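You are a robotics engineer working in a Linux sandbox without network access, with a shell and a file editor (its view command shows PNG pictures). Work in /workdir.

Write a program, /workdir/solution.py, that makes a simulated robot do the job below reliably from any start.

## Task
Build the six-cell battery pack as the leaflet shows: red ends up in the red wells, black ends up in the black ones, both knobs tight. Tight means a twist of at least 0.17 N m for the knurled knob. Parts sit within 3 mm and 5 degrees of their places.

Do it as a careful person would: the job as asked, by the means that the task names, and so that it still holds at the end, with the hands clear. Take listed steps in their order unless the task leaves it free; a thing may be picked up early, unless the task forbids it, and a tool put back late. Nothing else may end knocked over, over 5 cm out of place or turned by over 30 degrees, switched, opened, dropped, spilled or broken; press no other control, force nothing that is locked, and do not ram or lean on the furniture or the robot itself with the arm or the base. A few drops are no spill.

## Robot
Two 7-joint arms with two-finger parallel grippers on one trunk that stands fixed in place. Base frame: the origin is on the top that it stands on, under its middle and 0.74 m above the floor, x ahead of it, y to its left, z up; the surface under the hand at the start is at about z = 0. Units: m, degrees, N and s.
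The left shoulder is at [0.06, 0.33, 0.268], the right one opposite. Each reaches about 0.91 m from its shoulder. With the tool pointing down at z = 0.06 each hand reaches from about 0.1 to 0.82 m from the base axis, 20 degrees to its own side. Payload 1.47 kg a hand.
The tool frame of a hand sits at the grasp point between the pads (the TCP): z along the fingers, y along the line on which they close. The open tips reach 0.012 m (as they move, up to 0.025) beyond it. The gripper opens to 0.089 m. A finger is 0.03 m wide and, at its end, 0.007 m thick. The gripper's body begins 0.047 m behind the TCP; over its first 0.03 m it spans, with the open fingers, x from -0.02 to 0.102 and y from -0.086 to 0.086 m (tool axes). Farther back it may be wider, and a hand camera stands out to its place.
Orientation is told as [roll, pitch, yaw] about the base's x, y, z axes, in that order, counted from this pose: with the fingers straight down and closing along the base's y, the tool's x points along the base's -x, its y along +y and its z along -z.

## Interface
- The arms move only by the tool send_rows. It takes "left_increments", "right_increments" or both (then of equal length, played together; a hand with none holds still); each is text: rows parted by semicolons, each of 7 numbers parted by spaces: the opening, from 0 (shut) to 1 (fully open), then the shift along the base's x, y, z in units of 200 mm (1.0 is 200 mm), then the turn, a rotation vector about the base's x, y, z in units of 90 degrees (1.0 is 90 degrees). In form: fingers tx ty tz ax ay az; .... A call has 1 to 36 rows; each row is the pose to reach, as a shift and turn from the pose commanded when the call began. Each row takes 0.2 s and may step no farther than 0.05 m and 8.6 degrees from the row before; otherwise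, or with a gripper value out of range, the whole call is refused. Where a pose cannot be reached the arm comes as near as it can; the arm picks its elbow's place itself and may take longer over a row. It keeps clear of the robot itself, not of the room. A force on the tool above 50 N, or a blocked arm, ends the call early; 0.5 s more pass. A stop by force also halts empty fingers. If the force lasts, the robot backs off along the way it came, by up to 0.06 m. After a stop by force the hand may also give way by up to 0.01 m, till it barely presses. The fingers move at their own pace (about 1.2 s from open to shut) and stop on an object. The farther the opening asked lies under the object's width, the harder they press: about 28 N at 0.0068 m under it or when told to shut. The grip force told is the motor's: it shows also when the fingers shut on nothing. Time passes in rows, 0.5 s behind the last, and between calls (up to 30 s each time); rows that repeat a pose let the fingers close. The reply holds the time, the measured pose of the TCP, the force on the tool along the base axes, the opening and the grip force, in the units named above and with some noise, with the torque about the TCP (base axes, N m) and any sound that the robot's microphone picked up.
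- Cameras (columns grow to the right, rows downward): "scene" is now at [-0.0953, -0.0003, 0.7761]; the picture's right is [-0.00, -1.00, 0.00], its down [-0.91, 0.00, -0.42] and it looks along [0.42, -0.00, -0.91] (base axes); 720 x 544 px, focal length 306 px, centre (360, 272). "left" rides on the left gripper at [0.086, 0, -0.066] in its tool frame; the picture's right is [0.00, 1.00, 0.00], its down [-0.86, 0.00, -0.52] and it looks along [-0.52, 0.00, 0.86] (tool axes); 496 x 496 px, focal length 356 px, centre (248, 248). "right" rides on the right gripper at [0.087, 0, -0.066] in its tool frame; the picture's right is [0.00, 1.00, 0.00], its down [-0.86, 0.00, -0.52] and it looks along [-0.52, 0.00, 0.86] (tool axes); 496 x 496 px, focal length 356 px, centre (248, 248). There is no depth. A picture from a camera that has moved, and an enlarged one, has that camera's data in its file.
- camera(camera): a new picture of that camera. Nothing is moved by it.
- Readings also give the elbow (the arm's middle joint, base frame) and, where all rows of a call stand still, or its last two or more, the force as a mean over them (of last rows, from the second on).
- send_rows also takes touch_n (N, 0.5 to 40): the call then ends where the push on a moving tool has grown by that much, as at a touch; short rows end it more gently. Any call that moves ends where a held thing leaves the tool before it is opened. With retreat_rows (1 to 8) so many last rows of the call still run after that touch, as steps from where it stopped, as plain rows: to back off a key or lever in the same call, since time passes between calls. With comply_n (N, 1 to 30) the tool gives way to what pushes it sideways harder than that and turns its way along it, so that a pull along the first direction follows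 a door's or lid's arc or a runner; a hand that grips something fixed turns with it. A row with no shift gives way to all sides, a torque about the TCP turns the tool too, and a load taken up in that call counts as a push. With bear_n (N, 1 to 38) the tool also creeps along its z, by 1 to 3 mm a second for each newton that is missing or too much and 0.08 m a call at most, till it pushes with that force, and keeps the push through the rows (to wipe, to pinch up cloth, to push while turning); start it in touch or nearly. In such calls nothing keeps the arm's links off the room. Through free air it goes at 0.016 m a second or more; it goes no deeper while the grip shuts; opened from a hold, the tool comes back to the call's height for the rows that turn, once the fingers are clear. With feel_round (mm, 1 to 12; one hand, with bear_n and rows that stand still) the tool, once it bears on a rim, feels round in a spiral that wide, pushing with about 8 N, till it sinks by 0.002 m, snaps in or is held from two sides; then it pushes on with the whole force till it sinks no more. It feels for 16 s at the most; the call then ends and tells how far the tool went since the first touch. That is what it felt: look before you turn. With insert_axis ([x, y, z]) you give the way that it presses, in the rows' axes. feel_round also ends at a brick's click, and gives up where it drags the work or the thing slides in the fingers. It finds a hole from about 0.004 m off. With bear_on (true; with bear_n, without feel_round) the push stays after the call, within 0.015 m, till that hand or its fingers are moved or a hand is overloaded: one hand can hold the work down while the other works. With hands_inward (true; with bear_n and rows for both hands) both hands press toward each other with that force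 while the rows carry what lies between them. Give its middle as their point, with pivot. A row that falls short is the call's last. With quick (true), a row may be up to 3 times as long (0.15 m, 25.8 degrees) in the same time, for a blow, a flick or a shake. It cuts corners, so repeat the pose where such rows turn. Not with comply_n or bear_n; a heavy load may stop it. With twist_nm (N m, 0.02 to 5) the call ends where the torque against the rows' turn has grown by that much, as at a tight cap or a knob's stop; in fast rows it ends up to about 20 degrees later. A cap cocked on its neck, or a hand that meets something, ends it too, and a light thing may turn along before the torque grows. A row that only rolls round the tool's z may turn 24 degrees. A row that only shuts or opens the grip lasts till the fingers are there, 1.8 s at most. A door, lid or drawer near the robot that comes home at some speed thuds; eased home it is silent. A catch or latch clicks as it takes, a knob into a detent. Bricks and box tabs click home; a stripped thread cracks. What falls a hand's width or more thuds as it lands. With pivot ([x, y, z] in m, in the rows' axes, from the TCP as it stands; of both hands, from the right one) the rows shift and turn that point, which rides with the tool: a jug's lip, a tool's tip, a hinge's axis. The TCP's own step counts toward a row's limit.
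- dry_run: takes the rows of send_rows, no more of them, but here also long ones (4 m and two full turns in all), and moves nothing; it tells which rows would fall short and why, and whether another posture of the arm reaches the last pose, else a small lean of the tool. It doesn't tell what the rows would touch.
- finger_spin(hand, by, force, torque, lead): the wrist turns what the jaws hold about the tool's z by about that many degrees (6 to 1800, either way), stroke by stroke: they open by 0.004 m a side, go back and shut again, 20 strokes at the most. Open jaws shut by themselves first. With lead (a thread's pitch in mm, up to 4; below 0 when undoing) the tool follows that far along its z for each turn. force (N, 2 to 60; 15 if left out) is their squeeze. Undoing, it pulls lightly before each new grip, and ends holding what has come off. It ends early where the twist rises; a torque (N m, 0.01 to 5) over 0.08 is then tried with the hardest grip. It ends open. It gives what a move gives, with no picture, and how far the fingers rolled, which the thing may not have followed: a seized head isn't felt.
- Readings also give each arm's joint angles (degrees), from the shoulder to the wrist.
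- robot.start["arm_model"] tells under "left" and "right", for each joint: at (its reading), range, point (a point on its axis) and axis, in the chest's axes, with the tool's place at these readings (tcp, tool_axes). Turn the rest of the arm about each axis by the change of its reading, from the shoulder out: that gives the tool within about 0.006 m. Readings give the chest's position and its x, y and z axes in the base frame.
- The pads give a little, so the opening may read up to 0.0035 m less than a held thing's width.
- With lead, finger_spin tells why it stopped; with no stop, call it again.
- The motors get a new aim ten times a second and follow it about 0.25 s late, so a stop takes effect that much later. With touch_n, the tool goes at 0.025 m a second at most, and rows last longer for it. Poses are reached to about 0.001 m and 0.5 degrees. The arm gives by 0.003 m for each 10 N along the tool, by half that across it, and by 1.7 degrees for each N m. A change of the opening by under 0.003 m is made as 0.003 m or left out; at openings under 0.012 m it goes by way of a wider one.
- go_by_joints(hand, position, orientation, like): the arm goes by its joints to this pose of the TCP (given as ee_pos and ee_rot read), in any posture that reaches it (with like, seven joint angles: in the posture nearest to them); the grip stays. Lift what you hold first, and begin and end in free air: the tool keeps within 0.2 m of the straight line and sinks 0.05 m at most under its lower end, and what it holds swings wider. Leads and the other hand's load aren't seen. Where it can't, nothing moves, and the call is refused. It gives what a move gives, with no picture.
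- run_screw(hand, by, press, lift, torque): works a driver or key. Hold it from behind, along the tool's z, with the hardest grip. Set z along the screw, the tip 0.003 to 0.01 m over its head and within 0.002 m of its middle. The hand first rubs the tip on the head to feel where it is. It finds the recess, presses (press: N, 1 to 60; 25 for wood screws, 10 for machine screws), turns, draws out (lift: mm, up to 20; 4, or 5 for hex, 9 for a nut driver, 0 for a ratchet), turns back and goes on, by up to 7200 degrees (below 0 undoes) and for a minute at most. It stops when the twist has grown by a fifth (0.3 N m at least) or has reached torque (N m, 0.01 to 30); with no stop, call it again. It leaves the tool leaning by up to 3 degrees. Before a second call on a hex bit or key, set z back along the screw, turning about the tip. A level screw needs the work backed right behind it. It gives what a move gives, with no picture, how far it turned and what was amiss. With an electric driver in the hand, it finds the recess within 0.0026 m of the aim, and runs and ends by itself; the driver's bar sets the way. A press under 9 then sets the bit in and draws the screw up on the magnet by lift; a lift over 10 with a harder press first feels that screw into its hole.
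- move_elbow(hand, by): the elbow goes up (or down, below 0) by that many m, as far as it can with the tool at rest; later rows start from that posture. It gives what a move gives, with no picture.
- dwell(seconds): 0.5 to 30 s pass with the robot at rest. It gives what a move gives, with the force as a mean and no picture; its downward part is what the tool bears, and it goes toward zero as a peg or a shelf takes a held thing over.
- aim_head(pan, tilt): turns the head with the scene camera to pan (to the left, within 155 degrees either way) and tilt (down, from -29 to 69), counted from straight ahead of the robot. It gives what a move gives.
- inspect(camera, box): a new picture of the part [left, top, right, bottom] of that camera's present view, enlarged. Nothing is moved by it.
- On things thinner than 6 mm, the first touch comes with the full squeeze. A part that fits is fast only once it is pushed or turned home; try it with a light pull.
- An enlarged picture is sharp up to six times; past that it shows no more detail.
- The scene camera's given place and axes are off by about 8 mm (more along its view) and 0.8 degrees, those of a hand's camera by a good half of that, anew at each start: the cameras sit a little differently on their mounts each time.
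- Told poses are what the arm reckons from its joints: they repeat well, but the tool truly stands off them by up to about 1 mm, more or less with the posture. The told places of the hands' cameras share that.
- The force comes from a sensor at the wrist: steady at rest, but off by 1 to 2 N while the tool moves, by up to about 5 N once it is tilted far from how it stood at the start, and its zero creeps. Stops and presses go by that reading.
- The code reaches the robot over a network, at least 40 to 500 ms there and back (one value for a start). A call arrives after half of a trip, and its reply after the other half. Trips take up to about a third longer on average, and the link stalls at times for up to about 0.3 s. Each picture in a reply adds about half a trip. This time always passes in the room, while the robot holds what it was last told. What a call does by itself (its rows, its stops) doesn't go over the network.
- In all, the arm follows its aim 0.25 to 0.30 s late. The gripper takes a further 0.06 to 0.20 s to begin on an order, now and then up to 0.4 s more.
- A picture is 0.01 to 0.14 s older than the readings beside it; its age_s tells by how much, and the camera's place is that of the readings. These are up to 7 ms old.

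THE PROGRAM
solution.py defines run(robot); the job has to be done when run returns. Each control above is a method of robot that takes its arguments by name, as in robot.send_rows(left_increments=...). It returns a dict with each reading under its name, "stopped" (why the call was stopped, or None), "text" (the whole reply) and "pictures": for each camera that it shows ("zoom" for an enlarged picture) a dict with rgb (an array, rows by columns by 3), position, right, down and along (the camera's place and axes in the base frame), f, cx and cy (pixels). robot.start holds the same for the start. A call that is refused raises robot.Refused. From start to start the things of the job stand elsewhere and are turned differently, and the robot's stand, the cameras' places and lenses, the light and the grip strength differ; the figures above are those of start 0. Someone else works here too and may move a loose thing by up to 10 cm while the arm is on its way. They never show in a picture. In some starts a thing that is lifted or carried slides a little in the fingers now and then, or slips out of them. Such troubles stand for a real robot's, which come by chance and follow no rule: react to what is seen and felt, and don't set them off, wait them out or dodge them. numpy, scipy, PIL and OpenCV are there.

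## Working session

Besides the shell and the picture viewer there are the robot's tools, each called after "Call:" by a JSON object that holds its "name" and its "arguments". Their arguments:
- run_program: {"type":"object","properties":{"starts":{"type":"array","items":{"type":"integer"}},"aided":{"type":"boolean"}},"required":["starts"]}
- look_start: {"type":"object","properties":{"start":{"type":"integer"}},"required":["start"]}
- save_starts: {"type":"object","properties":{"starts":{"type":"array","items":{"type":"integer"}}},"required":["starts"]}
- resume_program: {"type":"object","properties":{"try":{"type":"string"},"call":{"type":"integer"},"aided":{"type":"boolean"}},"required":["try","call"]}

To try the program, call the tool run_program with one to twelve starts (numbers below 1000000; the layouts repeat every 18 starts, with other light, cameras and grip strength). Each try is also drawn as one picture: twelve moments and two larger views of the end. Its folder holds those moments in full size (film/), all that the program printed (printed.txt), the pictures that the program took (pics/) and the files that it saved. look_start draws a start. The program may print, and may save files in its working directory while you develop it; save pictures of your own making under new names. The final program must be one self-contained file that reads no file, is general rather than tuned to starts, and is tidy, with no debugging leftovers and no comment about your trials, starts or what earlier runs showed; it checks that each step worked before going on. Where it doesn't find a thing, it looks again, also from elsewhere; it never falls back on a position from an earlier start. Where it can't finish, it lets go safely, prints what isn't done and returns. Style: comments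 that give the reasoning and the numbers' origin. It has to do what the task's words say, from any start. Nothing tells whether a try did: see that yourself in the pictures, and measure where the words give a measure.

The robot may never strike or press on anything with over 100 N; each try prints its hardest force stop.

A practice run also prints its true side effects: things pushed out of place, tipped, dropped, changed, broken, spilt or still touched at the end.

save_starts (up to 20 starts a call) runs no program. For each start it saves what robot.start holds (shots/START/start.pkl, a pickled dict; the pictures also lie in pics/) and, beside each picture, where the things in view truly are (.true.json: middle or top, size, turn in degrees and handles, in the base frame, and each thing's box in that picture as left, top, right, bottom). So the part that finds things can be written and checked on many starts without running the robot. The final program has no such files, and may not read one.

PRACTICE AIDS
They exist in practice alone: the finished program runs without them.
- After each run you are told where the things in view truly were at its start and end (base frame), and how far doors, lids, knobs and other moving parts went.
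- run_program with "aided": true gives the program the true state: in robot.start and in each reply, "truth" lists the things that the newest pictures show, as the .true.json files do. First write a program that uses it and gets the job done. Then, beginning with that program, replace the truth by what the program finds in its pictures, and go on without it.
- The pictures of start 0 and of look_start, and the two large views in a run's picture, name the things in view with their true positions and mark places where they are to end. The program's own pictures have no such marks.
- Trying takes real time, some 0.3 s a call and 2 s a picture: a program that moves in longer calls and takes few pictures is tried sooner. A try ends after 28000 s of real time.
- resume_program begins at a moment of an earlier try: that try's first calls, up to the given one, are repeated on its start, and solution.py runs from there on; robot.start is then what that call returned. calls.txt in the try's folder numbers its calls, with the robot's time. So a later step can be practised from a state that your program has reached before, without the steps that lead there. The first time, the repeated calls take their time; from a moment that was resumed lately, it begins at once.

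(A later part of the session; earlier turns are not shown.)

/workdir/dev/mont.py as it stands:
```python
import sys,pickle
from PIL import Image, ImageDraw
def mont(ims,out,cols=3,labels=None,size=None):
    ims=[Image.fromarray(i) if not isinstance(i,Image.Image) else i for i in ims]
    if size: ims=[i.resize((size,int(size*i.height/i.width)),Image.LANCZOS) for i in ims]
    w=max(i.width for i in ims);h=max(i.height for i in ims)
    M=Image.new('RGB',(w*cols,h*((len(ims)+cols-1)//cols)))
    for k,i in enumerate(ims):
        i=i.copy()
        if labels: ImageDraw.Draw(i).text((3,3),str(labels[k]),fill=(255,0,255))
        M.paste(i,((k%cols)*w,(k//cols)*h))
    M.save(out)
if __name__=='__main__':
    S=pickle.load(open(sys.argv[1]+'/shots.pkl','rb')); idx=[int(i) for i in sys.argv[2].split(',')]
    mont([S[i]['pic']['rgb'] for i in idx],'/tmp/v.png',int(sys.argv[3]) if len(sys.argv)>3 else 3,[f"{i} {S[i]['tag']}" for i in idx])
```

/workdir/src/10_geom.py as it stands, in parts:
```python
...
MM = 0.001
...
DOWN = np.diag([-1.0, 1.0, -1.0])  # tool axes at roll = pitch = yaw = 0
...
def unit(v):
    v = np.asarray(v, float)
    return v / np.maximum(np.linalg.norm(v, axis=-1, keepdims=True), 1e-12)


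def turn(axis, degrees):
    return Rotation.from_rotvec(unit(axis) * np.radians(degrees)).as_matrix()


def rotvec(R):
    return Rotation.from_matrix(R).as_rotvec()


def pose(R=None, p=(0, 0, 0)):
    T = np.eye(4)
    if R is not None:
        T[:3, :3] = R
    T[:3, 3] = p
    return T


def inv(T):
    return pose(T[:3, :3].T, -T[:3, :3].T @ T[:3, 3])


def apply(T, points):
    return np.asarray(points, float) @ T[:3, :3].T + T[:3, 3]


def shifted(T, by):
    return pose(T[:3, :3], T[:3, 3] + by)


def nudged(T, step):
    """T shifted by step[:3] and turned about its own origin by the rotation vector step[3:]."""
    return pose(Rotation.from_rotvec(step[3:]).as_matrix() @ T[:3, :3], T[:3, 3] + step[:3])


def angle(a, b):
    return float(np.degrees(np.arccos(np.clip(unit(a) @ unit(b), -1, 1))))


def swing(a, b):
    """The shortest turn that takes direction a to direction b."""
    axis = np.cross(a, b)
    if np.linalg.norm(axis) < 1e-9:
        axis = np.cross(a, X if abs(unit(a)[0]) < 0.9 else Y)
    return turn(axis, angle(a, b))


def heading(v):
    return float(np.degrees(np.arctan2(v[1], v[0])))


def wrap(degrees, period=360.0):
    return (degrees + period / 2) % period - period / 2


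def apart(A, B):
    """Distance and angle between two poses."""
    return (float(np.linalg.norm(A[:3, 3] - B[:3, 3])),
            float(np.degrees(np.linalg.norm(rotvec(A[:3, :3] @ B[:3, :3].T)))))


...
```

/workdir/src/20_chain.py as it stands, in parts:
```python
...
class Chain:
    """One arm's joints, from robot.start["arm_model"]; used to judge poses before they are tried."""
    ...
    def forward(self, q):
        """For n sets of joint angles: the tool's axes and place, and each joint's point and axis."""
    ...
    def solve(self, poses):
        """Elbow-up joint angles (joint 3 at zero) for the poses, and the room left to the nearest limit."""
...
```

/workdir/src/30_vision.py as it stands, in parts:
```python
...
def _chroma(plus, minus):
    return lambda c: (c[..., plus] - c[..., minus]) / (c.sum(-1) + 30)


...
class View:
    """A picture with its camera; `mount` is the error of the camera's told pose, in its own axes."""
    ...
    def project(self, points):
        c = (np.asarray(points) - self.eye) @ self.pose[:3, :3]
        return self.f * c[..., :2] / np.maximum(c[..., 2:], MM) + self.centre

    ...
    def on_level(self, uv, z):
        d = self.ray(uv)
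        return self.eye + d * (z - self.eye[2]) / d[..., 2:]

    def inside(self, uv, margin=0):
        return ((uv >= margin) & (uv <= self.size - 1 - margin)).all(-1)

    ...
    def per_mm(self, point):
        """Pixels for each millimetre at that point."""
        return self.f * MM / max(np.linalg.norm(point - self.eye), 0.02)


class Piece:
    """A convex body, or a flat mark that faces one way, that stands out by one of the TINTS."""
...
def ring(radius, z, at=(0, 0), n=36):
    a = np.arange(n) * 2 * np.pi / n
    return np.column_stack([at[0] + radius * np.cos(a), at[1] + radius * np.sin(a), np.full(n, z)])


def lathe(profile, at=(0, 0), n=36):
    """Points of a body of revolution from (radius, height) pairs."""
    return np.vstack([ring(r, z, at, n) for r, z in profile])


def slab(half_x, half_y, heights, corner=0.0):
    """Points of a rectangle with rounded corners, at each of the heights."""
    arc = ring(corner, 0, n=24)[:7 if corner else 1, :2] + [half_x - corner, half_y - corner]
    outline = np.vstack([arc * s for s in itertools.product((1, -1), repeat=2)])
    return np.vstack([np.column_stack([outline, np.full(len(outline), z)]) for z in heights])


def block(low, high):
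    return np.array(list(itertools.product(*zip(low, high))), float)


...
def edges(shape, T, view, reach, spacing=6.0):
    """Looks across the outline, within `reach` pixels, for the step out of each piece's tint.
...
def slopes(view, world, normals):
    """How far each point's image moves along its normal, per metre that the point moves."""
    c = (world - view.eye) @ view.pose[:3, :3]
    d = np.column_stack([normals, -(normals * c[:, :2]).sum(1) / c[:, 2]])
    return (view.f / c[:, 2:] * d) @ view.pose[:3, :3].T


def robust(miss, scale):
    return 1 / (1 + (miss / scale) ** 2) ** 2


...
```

View /tmp/v.png

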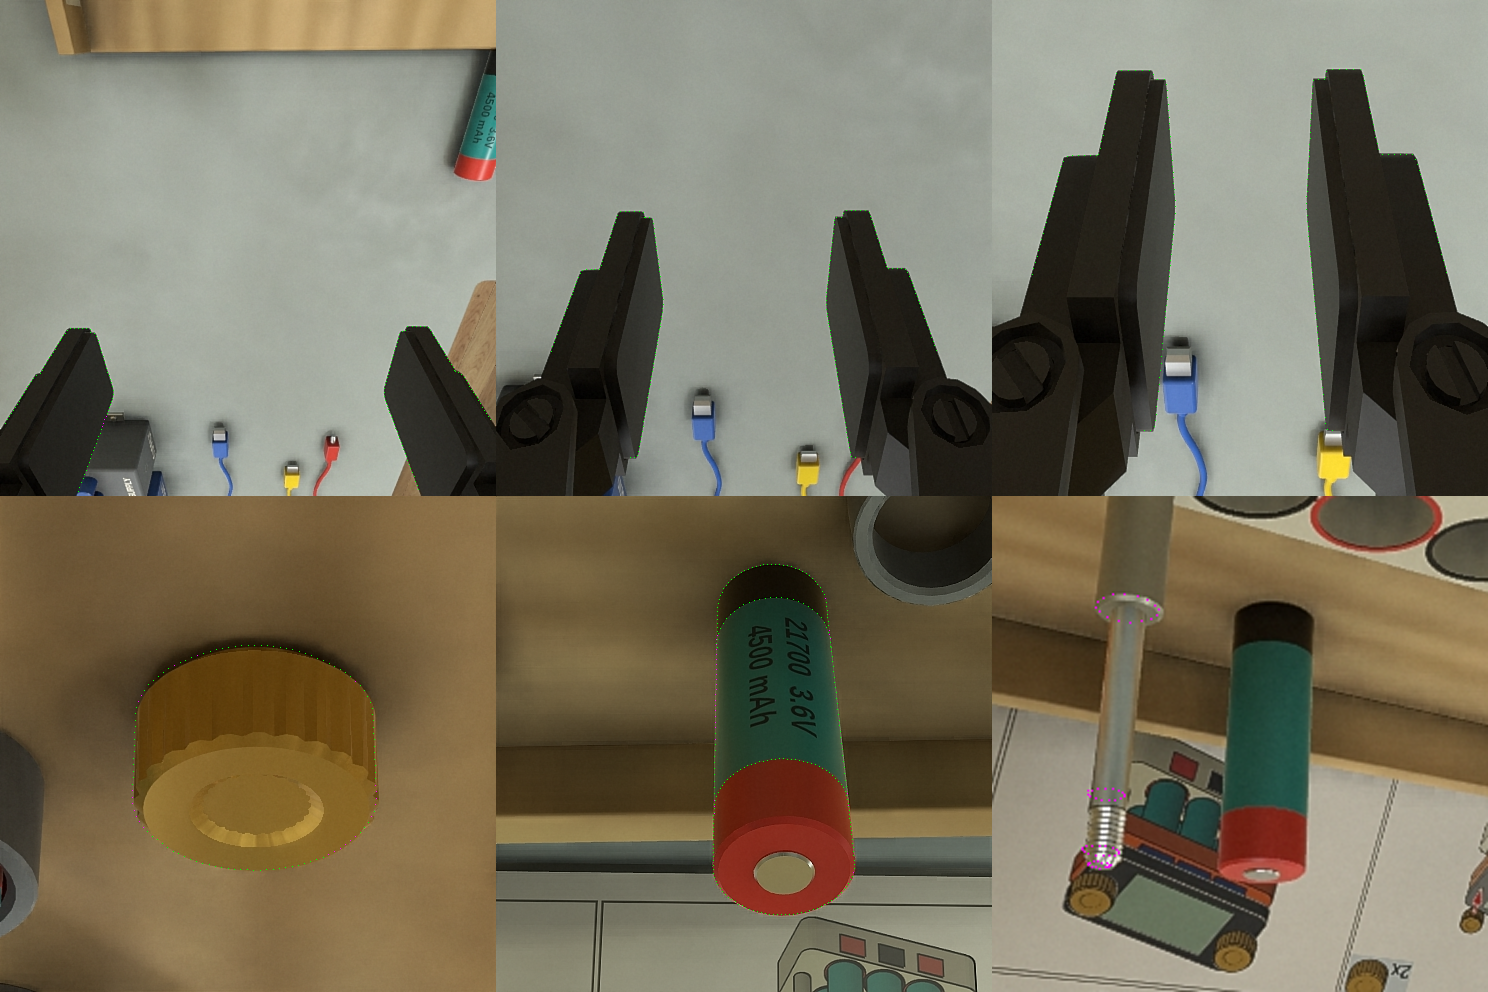

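```bash
cd /workdir
cat > src/40_shapes.py <<'EOF'
# ---------------------------------------------------------------- the kit and the gripper
# Sizes in mm, from the task's text and from outlines fitted to close pictures of the parts.

PITCH = 25 * MM                    # between wells
WELLS = [(i * PITCH, j * PITCH) for i in (-1, 0, 1) for j in (-0.5, 0.5)]
POSTS = [(-48 * MM, 0), (48 * MM, 0)]
DECK = 38 * MM                     # the carrier's top face over the table
BOARD = 12 * MM                    # the board's top over the table
SHOULDER, STUD = 37 * MM, 76 * MM  # each post's step and tip over the carrier's top face
# Kit axes: origin in the middle of the carrier's top face, x along it to the robot's right, y away.
RINGS = [(-145, 15), (-205, 15), (-265, 15), (-120, 85), (-180, 85), (-240, 85)]
PINS = [(-160, -60), (-230, -60)]
CAMERA = pose(turn(Y, -31.15) @ np.array([[0, -1, 0], [1, 0, 0], [0, 0, 1.0]]), (86.5 * MM, 0, -66.1 * MM))
OPEN = 88.8 * MM


def body(points, tint=None):
    return Piece(np.asarray(points) * MM, tint)


def mark(points, tint, facing=Z):
    return Piece(np.asarray(points) * MM, tint, facing)


def tip_reach(opening):
    """How far the finger tips reach beyond the TCP: they ride on 55 mm links."""
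    return 12.5 * MM + np.sqrt(0.055 ** 2 - (opening / 2 - 8.8 * MM) ** 2) - 42.0 * MM


def finger_shape(opening):
    def plate(half_width, low, high, sides, corner):
        p = slab(half_width, (high - low) / 2, sides, corner)
        return np.column_stack([p[:, 0], p[:, 2], p[:, 1] + (low + high) / 2])

    tip, gap = tip_reach(opening) / MM, opening / 2 / MM
    shape = []
    for s in (-1, 1):
        shape += [body(plate(14.6, tip - 38.5, tip - 1.3, [s * gap, s * (gap + 2.05)], 2.8), "dark"),
                  body(plate(15.75, tip - 39.5, tip, [s * (gap + 2.05), s * (gap + 6.95)], 3.7), "dark"),
                  body(plate(7.6, tip - 45, tip - 7.1, [s * (gap + 6), s * (gap + 14)], 7), "dark"),
                  body(block((-17, s * (gap + 1), tip - 80), (17, s * (gap + 24), tip - 38)))]
    return shape


CARRIER = [mark(slab(56, 27, [0], 8), "light"), body(slab(55.5, 26.5, [-26, -0.5], 8))]
CARRIER += [mark(ring(12.3, 0, np.array(well) / MM), "dark") for well in WELLS]
for _x in (-48, 48):
    CARRIER += [body(lathe([(5, 0), (5, 37)], (_x, 0), 12)), body(lathe([(3, 37), (3, 76)], (_x, 0), 12))]
BOARD_SHAPE = [body(block((-310, -90, -38), (310, 150, -26)), "gold"),
               body(block((-310, 142, -26), (310, 150, -4)), "gold")]
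RING_SHAPE = [body(lathe([(14.3, -26), (14.3, -14)], at, 16)) for at in RINGS]


class Kind:
    """A sort of part: its look, its bounding size, and the turns that leave it looking the same."""

    def __init__(self, name, shape, half, round_):
        self.name, self.shape, self.round = name, shape, round_
        self.half = np.array(half) * MM
        self.size = 2 * np.linalg.norm(self.half[1:] if round_ else self.half)
        self.points = np.vstack([piece.points for piece in shape])


CELL = Kind("cell", [
    body(lathe([(10.5, -23.1), (10.5, 20.9)]), "teal"),
    body(lathe([(10.5, 20.9), (10.5, 33.3), (9.8, 34.05)]), "red"),
    body(lathe([(10.5, -23.1), (10.5, -34.3), (9.8, -35)]), "dark"),
    mark(ring(8.65, -35.05), "light", -Z)], (10.5, 10.5, 35), True)
GRID = Kind("grid", [body(slab(56, 27, [-7, 7], 8), "red")]
            + [mark(ring(11.1, 7, np.array(well) / MM), "dark") for well in WELLS]
            + [mark(ring(3, 7, (x, 0)), "dark") for x in (-48, 48)], (56, 27, 7), False)
BRIDGE = Kind("bridge", [
    body(np.vstack([slab(11.2, 23.6, [-1.1, 5], 1.5), slab(10.8, 23.2, [-2.2, 6.1], 1.1),
                    slab(9.7, 22.1, [-2.6, 6.5])]), "blue"),
    mark(slab(4, 17.9, [6.5]), "red")]
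    + [body(lathe([(9.7, -2.6), (9.7, -4.8), (8.2, -6.5)], (0, y)), "red") for y in (-12.5, 12.5)],
    (11.2, 23.6, 6.5), False)
COVER = Kind("cover", [body(slab(55.8, 26.9, [-5, 5], 8), "dark"), mark(slab(33.05, 21.05, [5]), "light")]
             + [mark(ring(3, 5, (x, 0)), "dark") for x in (-48, 48)], (55.8, 26.9, 5), False)
KNOB = Kind("knob", [body(lathe([(10.9, -6.5), (12.4, -5), (12.4, 5.4), (11.4, 6.5)]), "gold")],
            (12.4, 12.4, 6.5), True)


EOF
cat > dev/t.py <<'EOF'
from util import *
print(CAMERA)
MR,TC=pickle.load(open('/tmp/mr0.pkl','rb'))
S=pickle.load(open('runs/003_start0/shots.pkl','rb'))
from PIL import Image
def wire(v,T,pts,col=(255,0,255)):
    im=v.im
    uv=v.project(apply(T,np.array(pts)*MM))
    for u in uv.round().astype(int):
        if 0<=u[0]<im.shape[1] and 0<=u[1]<im.shape[0]: im[u[1],u[0]]=col
def seg(a,b,n=150): return np.linspace(a,b,n)
K=pose(turn(Z,-90),[0.27,0.0205,0.038])
out=[]
for i in (2,3):
    v=View(S[i]['pic'],MR); v.im=v.rgb.astype(np.uint8)
    for at in RINGS: wire(v,K,lathe([(14.3,-26),(14.3,-14),(11.3,-14)],at))
    for at in PINS: wire(v,K,lathe([(2,-26),(2,-21)],at,6),(0,255,0))
    for y,z in ((142,-26),(142,-4),(150,-4),(-90,-26)): wire(v,K,seg([-310,y,z],[310,y,z]))
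    for sx in(-1,1):
        for sy in (-1,1): wire(v,K,[[sx*61,sy*32,-18],[sx*61,sy*32,-26],[sx*45,sy*32,-18],[sx*61,sy*16,-18]],(0,255,0))
    wire(v,K,block((-69,-8,-22),(-56,8,-12)),(0,0,255))
    out.append(v.im)
mont(out,'/tmp/v.png',2,size=750)
# leaflet corners in the zoomed scene picture
j=json.load(open('runs/002_start0/pics/001_zoom.json')); j['rgb']=np.array(Image.open('runs/002_start0/pics/001_zoom.png').convert('RGB')); v=View(j)
a=v.on_level([77,497],0);b=v.on_level([657,513],0); print(a,b,v.on_level([20,27],0.265))
EOF
python3 dev/t.py
```

```text
[[ 0.    -0.856 -0.517  0.087]
 [ 1.     0.     0.     0.   ]
 [ 0.    -0.517  0.856 -0.066]
 [ 0.     0.     0.     1.   ]]
[0.469 0.202 0.   ] [ 0.453 -0.218  0.   ] [0.61  0.195 0.265]
```

View /tmp/v.png

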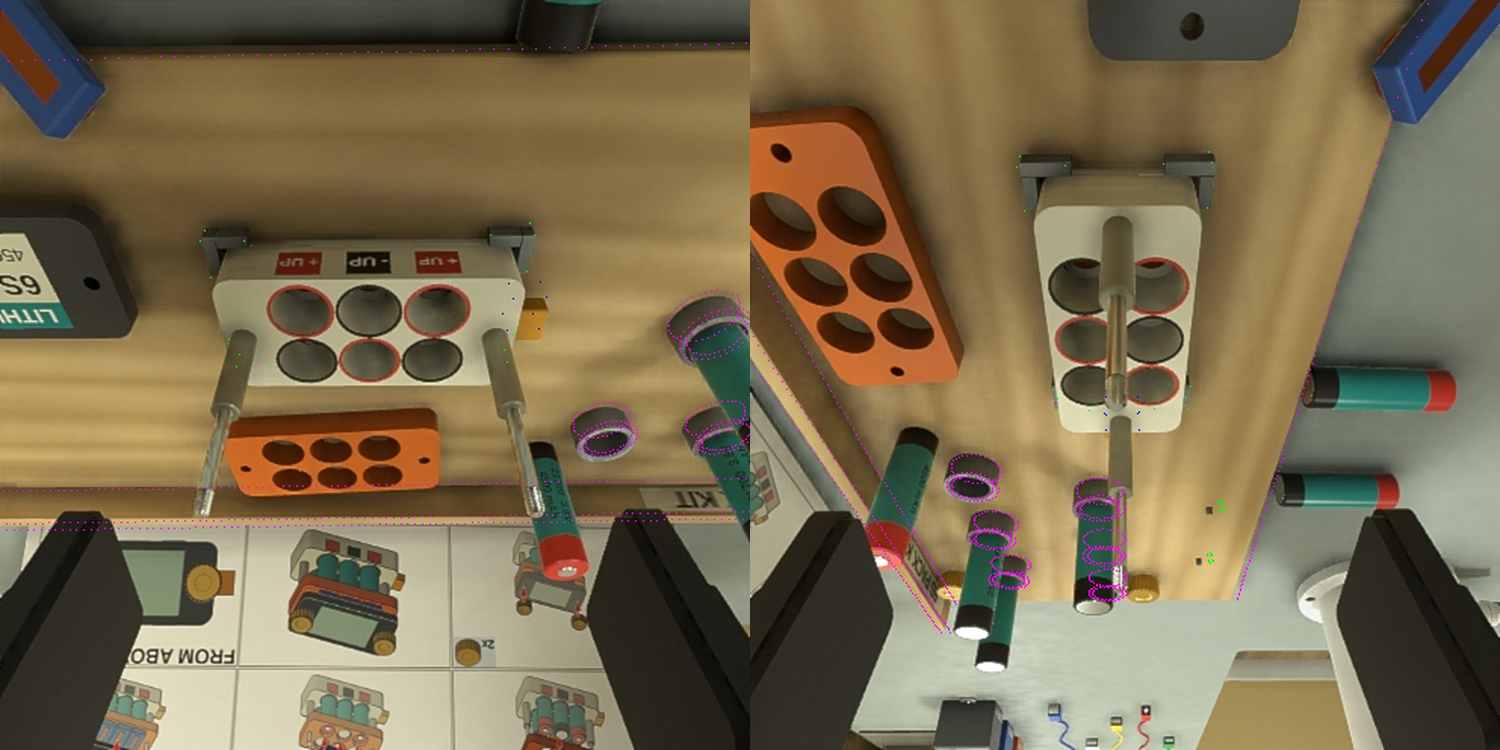

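```bash
cd /workdir; sed -i 's/^PINS = .*/PINS = [(-165, -54), (-235, -54)]/' src/40_shapes.py
cat > src/50_hand.py <<'EOF'
# ---------------------------------------------------------------- driving the robot

class Trouble(Exception):
    """A step did not work; the job goes on from a fresh look."""


def zoom_box(view, point, span):
    """A box in the view round a point, `span` metres across there (pictures are sharp up to six times)."""
    aspect = view.size / view.size.min()
    half = np.clip(view.per_mm(point) * span / MM, view.size.min() / 6, view.size.min()) * aspect / 2
    middle = np.clip(view.project(point) + 0.5, half, view.size - half)
    return [int(round(v)) for v in (*(middle - half), *(middle + half))]


class Hand:
    """One arm. Its poses are counted as its camera tells them, so that what it sees and where it goes agree."""

    def __init__(self, robot, side, readings):
        self.robot, self.side, self.readings = robot, side, readings
        start = robot.start
        axes = Rotation.from_matrix(np.array(start["chest axes"]).T).as_matrix()
        self.chain = Chain(start["arm_model"][side], pose(axes, start["chest position"]))
        self.out = np.sign(self.chain.shoulder[1])  # +1 for the left arm
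        self.mount = np.eye(4)
        self.calibrated = False
        self.asked = OPEN
        self.load = None  # (part, its pose in the tool's axes)
        self.wide = View(start["pictures"][side])
        self.note_offset(self.wide)
        # Out to the side and high, where the arm hides nothing of the board from the head's camera.
        self.rest = pose(turn(Z, 180) @ DOWN, self.chain.shoulder * [1, 1, 0] + [0.22, 0.12 * self.out, 0.3])

    def read(self, name):
        return self.readings[f"{self.side}_{name}"]

    def read_pose(self):
        return pose(Rotation.from_euler("xyz", self.read("ee_rot"), degrees=True).as_matrix() @ DOWN,
                    self.read("ee_pos"))

    def note_offset(self, view):
        view.tool = view.told @ inv(CAMERA)
        read = self.read_pose()
        self.offset = np.concatenate([view.tool[:3, 3] - read[:3, 3], rotvec(view.tool[:3, :3] @ read[:3, :3].T)])

    @property
    def pose(self):
        return nudged(self.read_pose(), self.offset)

    @property
    def opening(self):
        return self.read("opening")

    @property
    def force(self):
        return np.array(self.readings.get(f"{self.side}_mean force", self.read("ft_force")), float)

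    def call(self, control, **arguments):
        try:
            reply = getattr(self.robot, control)(**arguments)
        except self.robot.Refused as refusal:
            raise Trouble(f"{control} was refused: {refusal}") from refusal
        if f"{self.side}_ee_pos" in reply:
            self.readings.clear()
            self.readings.update(reply)
        return reply

    def rows(self, poses):
        now = self.pose
        rows = [(self.asked / OPEN, *(T[:3, 3] - now[:3, 3]) / 0.2,
                 *np.degrees(rotvec(T[:3, :3] @ now[:3, :3].T)) / 90) for T in poses]
        return {f"{self.side}_increments": ";".join(" ".join(f"{v:.5f}" for v in row) for row in rows)}

    def play(self, poses, **options):
        """Goes through the poses, a row each; returns why the move stopped early, or None."""
        poses = list(poses)
        while poses:
            # A row is a turn from the call's start, and that has to stay under half a circle.
            now = self.pose
            n = next((i for i, T in enumerate(poses[:36]) if apart(T, now)[1] > 170), 36)
            reply = self.call("send_rows", **self.rows(poses[:n]), **options)
            if any("out of reach" in key for key in reply):
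                raise Trouble(f"the {self.side} arm fell short of a pose")
            if reply["stopped"]:
                return reply["stopped"]
            poses = poses[n:]
        return None

    def line(self, goal, speed=0.15, **options):
        """A straight move; rows last 0.2 s and may turn 8.6 degrees."""
        now = self.pose
        step = np.concatenate([goal[:3, 3] - now[:3, 3], rotvec(goal[:3, :3] @ now[:3, :3].T)])
        distance, degrees = apart(goal, now)
        n = int(np.ceil(max(distance / (0.2 * speed), degrees / 7, 1)))
        return self.play([nudged(now, step * k / n) for k in range(1, n + 1)] + [goal], **options)

    def go(self, goal, speed=0.15):
        """A straight move that should meet nothing."""
        stop = self.line(goal, speed)
        if stop:
            raise Trouble(f"the {self.side} arm was stopped: {stop}")

    def settle(self, goal, speed=0.08):
        """Goes to the pose and takes out the millimetre by which the arm may miss it."""
        for _ in range(3):
            self.go(goal, speed)
            distance, degrees = apart(goal, self.pose)
            if distance < 0.25 * MM and degrees < 0.25:
                break

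    def fingers(self, opening):
        self.asked = float(np.clip(opening, 0, OPEN))
        self.play([self.pose] * 3)

    def reaches(self, poses):
        return "every row is in reach" in self.call("dry_run", **self.rows(poses))["text"]

    def look(self, point=None, span=0.1):
        """A picture of the hand's camera, enlarged round the point if one is given."""
        if point is None:
            picture = self.call("camera", camera=self.side)["pictures"][self.side]
        else:
            self.wide.pose = self.pose @ CAMERA @ self.mount
            box = zoom_box(self.wide, point, span)
            picture = self.call("inspect", camera=self.side, box=box)["pictures"]["zoom"]
        view = View(picture, self.mount)
        self.note_offset(view)
        view.blockers = [(piece, view.tool, 0.8 * MM) for piece in finger_shape(self.opening)]
        return view

    def route(self, start, joints, goal, height):
        """Poses from start to goal by way of that height, winding the wrist the way its joints allow."""
        target = self.chain.solve(goal)[0][0]

        def split(R):
            lean = swing(-Z, R[:, 2])
            return rotvec(lean), heading(-(lean.T @ R)[:, 0])

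        by_joints = self.chain.forward(np.linspace(joints, target, 24))[0]
        yaws = np.unwrap([split(R)[1] for R in by_joints], period=360)
        (lean0, yaw0), (lean1, yaw1) = split(start[:3, :3]), split(goal[:3, :3])
        winding = yaws[-1] - yaws[0]
        winding += wrap(yaw1 - yaw0 - winding)
        a, b = (np.append(T[:2, 3], max(T[2, 3], height)) for T in (start, goal))
        degrees = np.hypot(winding, np.degrees(np.linalg.norm(lean1 - lean0)))
        n = int(np.ceil(max(np.linalg.norm(b - a) / 0.03, degrees / 7, 1)))
        # The elbow folds up at about 0.2 m from the shoulder: swing round it rather than cut across.
        hub = self.chain.shoulder[:2]
        least = min(0.28, *(np.linalg.norm(p[:2] - hub) for p in (a, b)))
        across = []
        for f in np.arange(1, n + 1) / n:
            p = a + (b - a) * f
            p[:2] = hub + unit(p[:2] - hub) * max(np.linalg.norm(p[:2] - hub), least)
            lean = Rotation.from_rotvec(lean0 + (lean1 - lean0) * f).as_matrix()
            across.append(pose(lean @ turn(Z, yaw0 + winding * f) @ DOWN, p))

        def climb(T, z0, z1):
            steps = int(np.ceil(abs(z1 - z0) / 0.025 - 1e-6))
            return [pose(T[:3, :3], (*T[:2, 3], z)) for z in np.linspace(z0, z1, steps + 1)[1:]]

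        # Rows cut corners, so each corner's pose is given twice.
        up, down = climb(start, start[2, 3], a[2]), climb(goal, b[2], goal[2, 3])
        return up + up[-1:] + across + across[-1:] + down + down[-1:]


EOF
cat > src/55_world.py <<'EOF'
# ---------------------------------------------------------------- what stands where

class Part:
    def __init__(self, kind, T, score=1.0):
        self.kind, self.pose, self.score = kind, T, score

    @property
    def middle(self):
        return self.pose[:3, 3]

    @property
    def tilt(self):
        return angle(self.pose[:3, 2], Z)

    def solid(self):
        return Solid(self.pose, self.kind.half, self.kind.round)


class Solid:
    """A box, or a cylinder about its z axis, to keep clear of."""

    def __init__(self, T, half, round_=False):
        self.back, self.half, self.round = inv(T), np.asarray(half, float), round_

    def distance(self, points):
        q = np.abs(apply(self.back, points))
        if self.round:
            q = np.stack([np.hypot(q[..., 0], q[..., 1]), q[..., 2]], -1) - self.half[1:]
        else:
            q = q - self.half
        return np.linalg.norm(np.maximum(q, 0), axis=-1) + np.minimum(q.max(-1), 0)


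def solid(T, low, high, round_=False):
    """The solid between two corners, given in mm in the axes of T."""
    low, high = np.array(low) * MM, np.array(high) * MM
    return Solid(T @ pose(None, (low + high) / 2), np.abs(high - low) / 2, round_)


def pillar(T, at, radius, low, high):
    return solid(T, (at[0] - radius, at[1] - radius, low), (at[0] + radius, at[1] + radius, high), True)


def skin(low, high, step):
    """Points on the faces of a box, in mm."""
    axes = [np.linspace(a, b, int(np.ceil(abs(b - a) / step)) + 1) for a, b in zip(low, high)]
    p = np.stack(np.meshgrid(*axes, indexing="ij"), -1).reshape(-1, 3)
    return p[((p == low) | (p == high)).any(1)]


def gripper_boxes(opening):
    """The gripper as boxes (mm, tool axes), each with the spacing of its test points."""
    tip, gap = tip_reach(opening) / MM, opening / 2 / MM
    boxes = [((-20, -54, -100), (20, 54, -47), 16), ((-30, -54, -150), (30, 54, -100), 20),
             ((-40, -40, -230), (40, 40, -150), 30), ((-44, -18, -92), (-22, 18, -60), 16),
             ((70, -13, -76), (102, 13, -47), 14), ((25, -5, -100), (75, 5, -68), 16)]
    for s in (-1, 1):
        boxes += [((-12.5, s * gap, tip - 3), (12.5, s * (gap + 7), tip), 3.6),
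                  ((-15.8, s * gap, tip - 17), (15.8, s * (gap + 7), tip - 2.5), 4),
                  ((-15.8, s * gap, tip - 40), (15.8, s * (gap + 7), tip - 21), 8),
                  ((-7.6, s * (gap + 7), tip - 40), (7.6, s * (gap + 14), tip - 7), 8),
                  ((-14, s * (gap + 2), tip - 55), (14, s * (gap + 24), tip - 40), 14),
                  ((-12, s * (gap + 14), tip - 85), (12, s * (gap + 42), tip - 55), 16)]
    return boxes


def gripper_points(opening):
    """Test points on the gripper, and how much room each wants: more where they lie far apart."""
    sets = [(skin(low, high, step), 0.3 * step if step > 8 else 0) for low, high, step in gripper_boxes(opening)]
    return np.vstack([p for p, _ in sets]) * MM, np.concatenate([np.full(len(p), r) for p, r in sets]) * MM


def part_points(kind):
    points = skin(-kind.half / MM, kind.half / MM, 6) * MM
    if kind.round:
        across = np.linalg.norm(points[:, :2], axis=1, keepdims=True)
        points[:, :2] *= np.minimum(1, kind.half[0] / np.maximum(across, 1e-9))
    return points


def clearance(poses, points, wants, solids, enough=0.02):
    """For each pose, the least room between the points and the solids, up to `enough`."""
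    poses = np.asarray(poses).reshape(-1, 4, 4)
    wants = np.broadcast_to(wants, len(points))
    room = np.full(len(poses), enough)
    # Test clumps of points as balls first; only those near a solid are tested point by point.
    _, clump = np.unique(np.floor(points / 0.04), axis=0, return_inverse=True)
    groups = [np.flatnonzero(clump.ravel() == k) for k in range(clump.max() + 1)]
    middles = np.array([points[g].mean(0) for g in groups])
    radii = np.array([(np.linalg.norm(points[g] - m, axis=1) + wants[g]).max() for g, m in zip(groups, middles)])
    turns, places = np.swapaxes(poses[:, :3, :3], 1, 2), poses[:, None, :3, 3]
    balls = middles @ turns + places
    for thing in solids:
        near = thing.distance(balls) - radii < room[:, None]
        for k in np.flatnonzero(near.any(0)):
            who = np.flatnonzero(near[:, k] & (room > -5 * MM))
            if len(who):
                gaps = thing.distance(points[groups[k]] @ turns[who] + places[who]) - wants[groups[k]]
                room[who] = np.minimum(room[who], gaps.min(1))
    return room


class World:
    """The kit's board and carrier, the loose parts, and those that are built in."""

    def __init__(self, board, shoulders):
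        self.board = board    # the kit's axes, as they lie on the board
        self.carrier = board  # the carrier has a little play between its stops
        self.shoulders = shoulders
        self.loose, self.built = [], []

    def solids(self, but=None):
        B, C, base = self.board, self.carrier, np.eye(4)
        out = [solid(base, (-2000, -2000, -500), (2000, 2000, 0)),
               solid(B, (-310, -90, -60), (310, 150, -26)), solid(B, (-310, 142, -60), (310, 150, -4)),
               solid(C, (-56, -27, -60), (56, 27, 0)), solid(C, (-69, -8, -60), (-56, 8, -12)),
               solid(C, (-61, -32, -60), (61, 32, -18)),
               # Leaflets stand in a row behind the boards, 0.265 m high and leaning back by 28 degrees.
               solid(B @ pose(turn(X, -27), (0, 0.158, -DECK)), (-900, 0, -100), (900, 300, 305)),
               solid(base, (-90, -40, 0), (55, 40, 700))]  # the head's mast
        out += [pillar(base, p / MM, 68, 0, 340) for p in self.shoulders]
        out += [pillar(B, at, 14.3, -60, -14) for at in RINGS] + [pillar(B, at, 4, -60, -20) for at in PINS]
        for at in np.array(POSTS) / MM:
            out += [pillar(C, at, 4.5, 0, 37), pillar(C, at, 3, 0, 76)]
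        return out + [part.solid() for part in self.loose + self.built if part is not but]

    def blockers(self, but=None):
        """What may hide a part from a camera."""
        out = [(piece, self.board, 0.5 * MM) for piece in RING_SHAPE]
        out += [(piece, self.board, -1.5 * MM) for piece in BOARD_SHAPE]
        if but is not CARRIER:
            out += [(piece, self.carrier, 0) for piece in CARRIER if piece.planes is not None]
        return out + [(piece, part.pose, 0) for part in self.loose + self.built if part is not but
                      for piece in part.kind.shape if piece.planes is not None]

    def floor(self, point):
        """The height of the board or the table under a point."""
        x, y, _ = apply(inv(self.board), point)
        return BOARD if abs(x) < 0.31 and -0.09 < y < 0.15 else 0.0


EOF
cat > src/45_calib.py <<'EOF'
# ---------------------------------------------------------------- finding the kit, truing the cameras

LEVEL = (0.02, 0.02, 0.02, 0.3, 0.3, 10)  # for fit(): a thing known to lie level


def find_board(view):
    """The kit's axes, roughly: the board is the one wooden rectangle of its size on the table."""
    step = 4 * MM
    xs, ys = np.arange(0.06, 0.66, step), np.arange(-0.7, 0.7, step)
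    level = np.stack(np.meshgrid(xs, ys, [BOARD], indexing="ij"), -1)[:, :, 0]
    uv = view.project(level)
    colours = view.colours(uv)
    warm = _chroma(0, 2)(colours)
    wood = ((warm > np.median(warm) + 0.09) & view.inside(uv)).astype(np.float32) - 0.4
    best = (0.45, None)
    for yaw in range(-40, 41, 2):
        corners = slab(0.31, 0.12, [0])[[0, 1, 3, 2], :2] @ turn(Z, yaw - 90)[:2, :2].T / step
        half = np.ceil(np.abs(corners).max(0)).astype(int)
        stamp = cv2.fillConvexPoly(np.zeros(2 * half + 1, np.float32), (corners + half)[:, ::-1].astype(np.int32), 1)
        match = cv2.filter2D(wood, -1, stamp, borderType=cv2.BORDER_CONSTANT) / (0.6 * stamp.sum())
        if match.max() > best[0]:
            middle = level[np.unravel_index(match.argmax(), match.shape)]
            best = (match.max(), pose(turn(Z, yaw - 90), middle) @ pose(None, (0, -0.03, DECK - BOARD)))
    if best[1] is None:
        return None
    T, score = fit(BOARD_SHAPE + CARRIER, best[1], [view], (20, 14, 9, 6, 4), (0.03, 0.03, 0.03, 2, 2, 5), 3)
    return T if score > 0.4 else None


def levelled(T, z):
    return pose(turn(Z, heading(T[:3, 0])), (*T[:2, 3], z))


def true_camera(mount, carrier, finger_views, carrier_views, reaches):
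    """Fits a hand camera's mount, and the carrier's pose with it; returns both and a score.

    The fingers fix the camera's place on the hand; the carrier, seen from several sides, fixes its aim.
    """
    spread = np.array([5 * MM, 5 * MM, 8 * MM, *np.radians([0.5] * 3), 0.02, 0.02, 0.02, *np.radians([0.15, 0.15, 5])])
    start, score = carrier, 0.0
    for reach in reaches:
        sets = []
        for view, shape in finger_views + [(view, CARRIER) for view in carrier_views]:
            view.pose = view.told @ mount
            T = carrier if shape is CARRIER else view.tool
            scale = view.per_mm(T[:3, 3])
            sets.append((view, shape is CARRIER, scale, edges(shape, T, view, max(2.5, reach * scale))))
        for tight in (0.7, 0.4, 0.25):
            off = np.concatenate([mount[:3, 3], rotvec(mount[:3, :3]), carrier[:3, 3] - start[:3, 3],
                                  rotvec(carrier[:3, :3] @ start[:3, :3].T)])
            H, g, hits = np.diag(1 / spread ** 2), -off / spread ** 2, []
            for view, of_carrier, scale, (points, normals, found, weight) in sets:
                view.pose = view.told @ mount
                world = apply(carrier if of_carrier else view.tool, points)
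                miss = ((found - view.project(world)) * normals).sum(1)
                slope, axes = slopes(view, world, normals), view.told[:3, :3]
                J = np.hstack([-slope @ axes, -np.cross(world - view.eye, slope) @ axes,
                               slope * of_carrier, np.cross(world - carrier[:3, 3], slope) * of_carrier])
                noise = max(1.0, tight * reach * scale)
                w = weight * robust(miss, 1.5 * noise) / ((4 if of_carrier else 2) * noise) ** 2
                H, g = H + (J.T * w) @ J, g + J.T @ (w * miss)
                hits.append(((weight > 0) & (np.abs(miss) < 1.5)).sum() / max(len(miss), 1))
            step = np.linalg.solve(H, g)
            mount, carrier, score = nudged(mount, step[:6]), nudged(carrier, step[6:]), min(hits)
    return mount, carrier, score


def find_carrier(view, near):
    """The carrier's pose near a guess; starts a well's width apart keep the fit off the wrong well."""
    shifts = [near[:3, :3] @ (i * 0.012, j * 0.012, 0) for i in (-1, 0, 1) for j in (-1, 0, 1)]
    fits = [fit(CARRIER, shifted(near, s), [view], (8, 5, 3, 1.5), (0.02, 0.02, 0.02, 1, 1, 5), 9) for s in shifts]
    return max(fits, key=lambda f: f[1])


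EOF
cat > dev/t.py <<'EOF'
from util import *
for s in range(18):
    st=pickle.load(open(f'shots/{s}/start.pkl','rb')); v=View(st['pictures']['scene'])
    tr={o['name']:o for o in json.load(open(f'shots/{s}/pics/000_scene.true.json'))['things']}
    c=np.array(tr['pack cover']['centre'])+[0.02,0.15,0.013]
    t=time.time(); T=find_board(v); t=time.time()-t
    print(s,None if T is None else ((T[:3,3]-c)*1e3,np.degrees(rotvec(T[:3,:3]@turn(Z,90)))),round(t,2),end='\n')
EOF
export OMP_NUM_THREADS=1; python3 dev/t.py
```

```text
0 (array([ 7.991, -9.496, -9.28 ]), array([-0.389,  3.379, -0.434])) 0.17
1 (array([-5.94 , 18.957, 11.084]), array([ 0.416, -1.35 ,  0.539])) 0.16
2 (array([ 1.65 , -5.834, -4.302]), array([-0.621, -0.804, -0.072])) 0.17
3 (array([ 5.452, -5.054,  9.618]), array([-0.198, -1.525,  0.176])) 0.16
4 (array([-11.73 ,  -4.315,  15.568]), array([-0.094,  3.102, -0.718])) 0.17
5 (array([  6.94 , -11.905,   2.572]), array([-0.288, -1.002, -1.219])) 0.19
6 (array([-0.954,  1.822, -1.679]), array([-0.055,  2.856,  0.791])) 0.18
7 (array([-2.656, -4.072, -7.091]), array([-0.064, -0.444,  0.645])) 0.16
8 (array([-2.164, -1.544, -7.273]), array([-0.263, -1.434, -0.184])) 0.16
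9 (array([14.078, -8.913,  6.444]), array([-0.192,  1.582, -0.822])) 0.16
10 (array([-9.221, -1.613,  2.826]), array([ 0.192, -1.544, -0.444])) 0.15
11 (array([ 9.683, -3.84 ,  3.232]), array([ 0.285, -1.07 , -0.282])) 0.18
12 (array([13.227, 10.235,  1.448]), array([ 0.901,  2.236, -0.215])) 0.17
13 (array([4.229, 2.519, 8.931]), array([-0.08 ,  2.088, -0.342])) 0.17
14 (array([ 3.145, 15.226,  4.066]), array([ 0.191, -1.27 , -0.138])) 0.16
15 (array([-6.934, -4.001, 13.395]), array([ 0.556,  2.531, -0.791])) 0.16
16 (array([ 4.284, -5.525,  5.804]), array([ 0.126,  2.577, -0.461])) 0.17
17 (array([ 3.373,  1.824, -2.235]), array([0.043, 2.982, 0.225])) 0.2
```

```bash
cd /workdir && ls -la . src dev runs && wc -l src/*.py
```

```text
.:
total 48
drwxr-xr-x  8 agent agent 4096 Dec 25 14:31 .
drwxr-xr-x 22 root  root  4096 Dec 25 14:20 ..
drwxr-xr-x  2 agent agent 4096 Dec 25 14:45 dev
drwxr-xr-x  2 agent agent 4096 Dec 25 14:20 pics
drwxr-xr-x  8 agent agent 4096 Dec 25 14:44 runs
drwxr-xr-x 20 agent agent 4096 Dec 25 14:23 shots
-rw-r--r--  1 agent agent 8649 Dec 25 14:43 solution.py
drwxr-xr-x  2 agent agent 4096 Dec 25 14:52 src
drwxr-xr-x  3 agent agent 4096 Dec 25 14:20 start0

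dev:
total 48
drwxr-xr-x 2 agent agent 4096 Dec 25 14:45 .
drwxr-xr-x 8 agent agent 4096 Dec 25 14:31 ..
-rw-r--r-- 1 agent agent 2210 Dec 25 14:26 base0.py
-rw-r--r-- 1 agent agent 3044 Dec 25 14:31 base1.py
-rw-r--r-- 1 agent agent 1097 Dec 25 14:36 cal1.py
-rw-r--r-- 1 agent agent 2659 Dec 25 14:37 cal2.py
-rw-r--r-- 1 agent agent 2837 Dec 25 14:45 cal3.py
-rw-r--r-- 1 agent agent 2438 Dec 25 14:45 cal4.py
-rw-r--r-- 1 agent agent 1011 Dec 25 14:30 kin.py
-rw-r--r-- 1 agent agent  845 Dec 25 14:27 mont.py
-rw-r--r-- 1 agent agent  448 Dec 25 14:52 t.py
-rw-r--r-- 1 agent agent 3306 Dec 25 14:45 util.py

runs:
total 32
drwxr-xr-x 8 agent agent 4096 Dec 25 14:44 .
drwxr-xr-x 8 agent agent 4096 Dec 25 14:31 ..
drwxr-xr-x 4 agent agent 4096 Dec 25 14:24 002_start0
drwxr-xr-x 4 agent agent 4096 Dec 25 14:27 003_start0
drwxr-xr-x 4 agent agent 4096 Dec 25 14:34 004_start0
drwxr-xr-x 4 agent agent 4096 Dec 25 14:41 005_start7
drwxr-xr-x 4 agent agent 4096 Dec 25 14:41 005_start8
drwxr-xr-x 4 agent agent 4096 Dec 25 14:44 006_start8

src:
total 60
drwxr-xr-x 2 agent agent  4096 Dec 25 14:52 .
drwxr-xr-x 8 agent agent  4096 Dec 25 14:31 ..
-rw-r--r-- 1 agent agent  2082 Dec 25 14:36 10_geom.py
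-rw-r--r-- 1 agent agent  2947 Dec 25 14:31 20_chain.py
-rw-r--r-- 1 agent agent 10029 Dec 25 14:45 30_vision.py
-rw-r--r-- 1 agent agent  4162 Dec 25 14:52 40_shapes.py
-rw-r--r-- 1 agent agent  4100 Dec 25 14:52 45_calib.py
-rw-r--r-- 1 agent agent  7494 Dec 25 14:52 50_hand.py
-rw-r--r-- 1 agent agent  6708 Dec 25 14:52 55_world.py
   85 src/10_geom.py
   55 src/20_chain.py
  220 src/30_vision.py
   83 src/40_shapes.py
   74 src/45_calib.py
  164 src/50_hand.py
  141 src/55_world.py
  822 total
```

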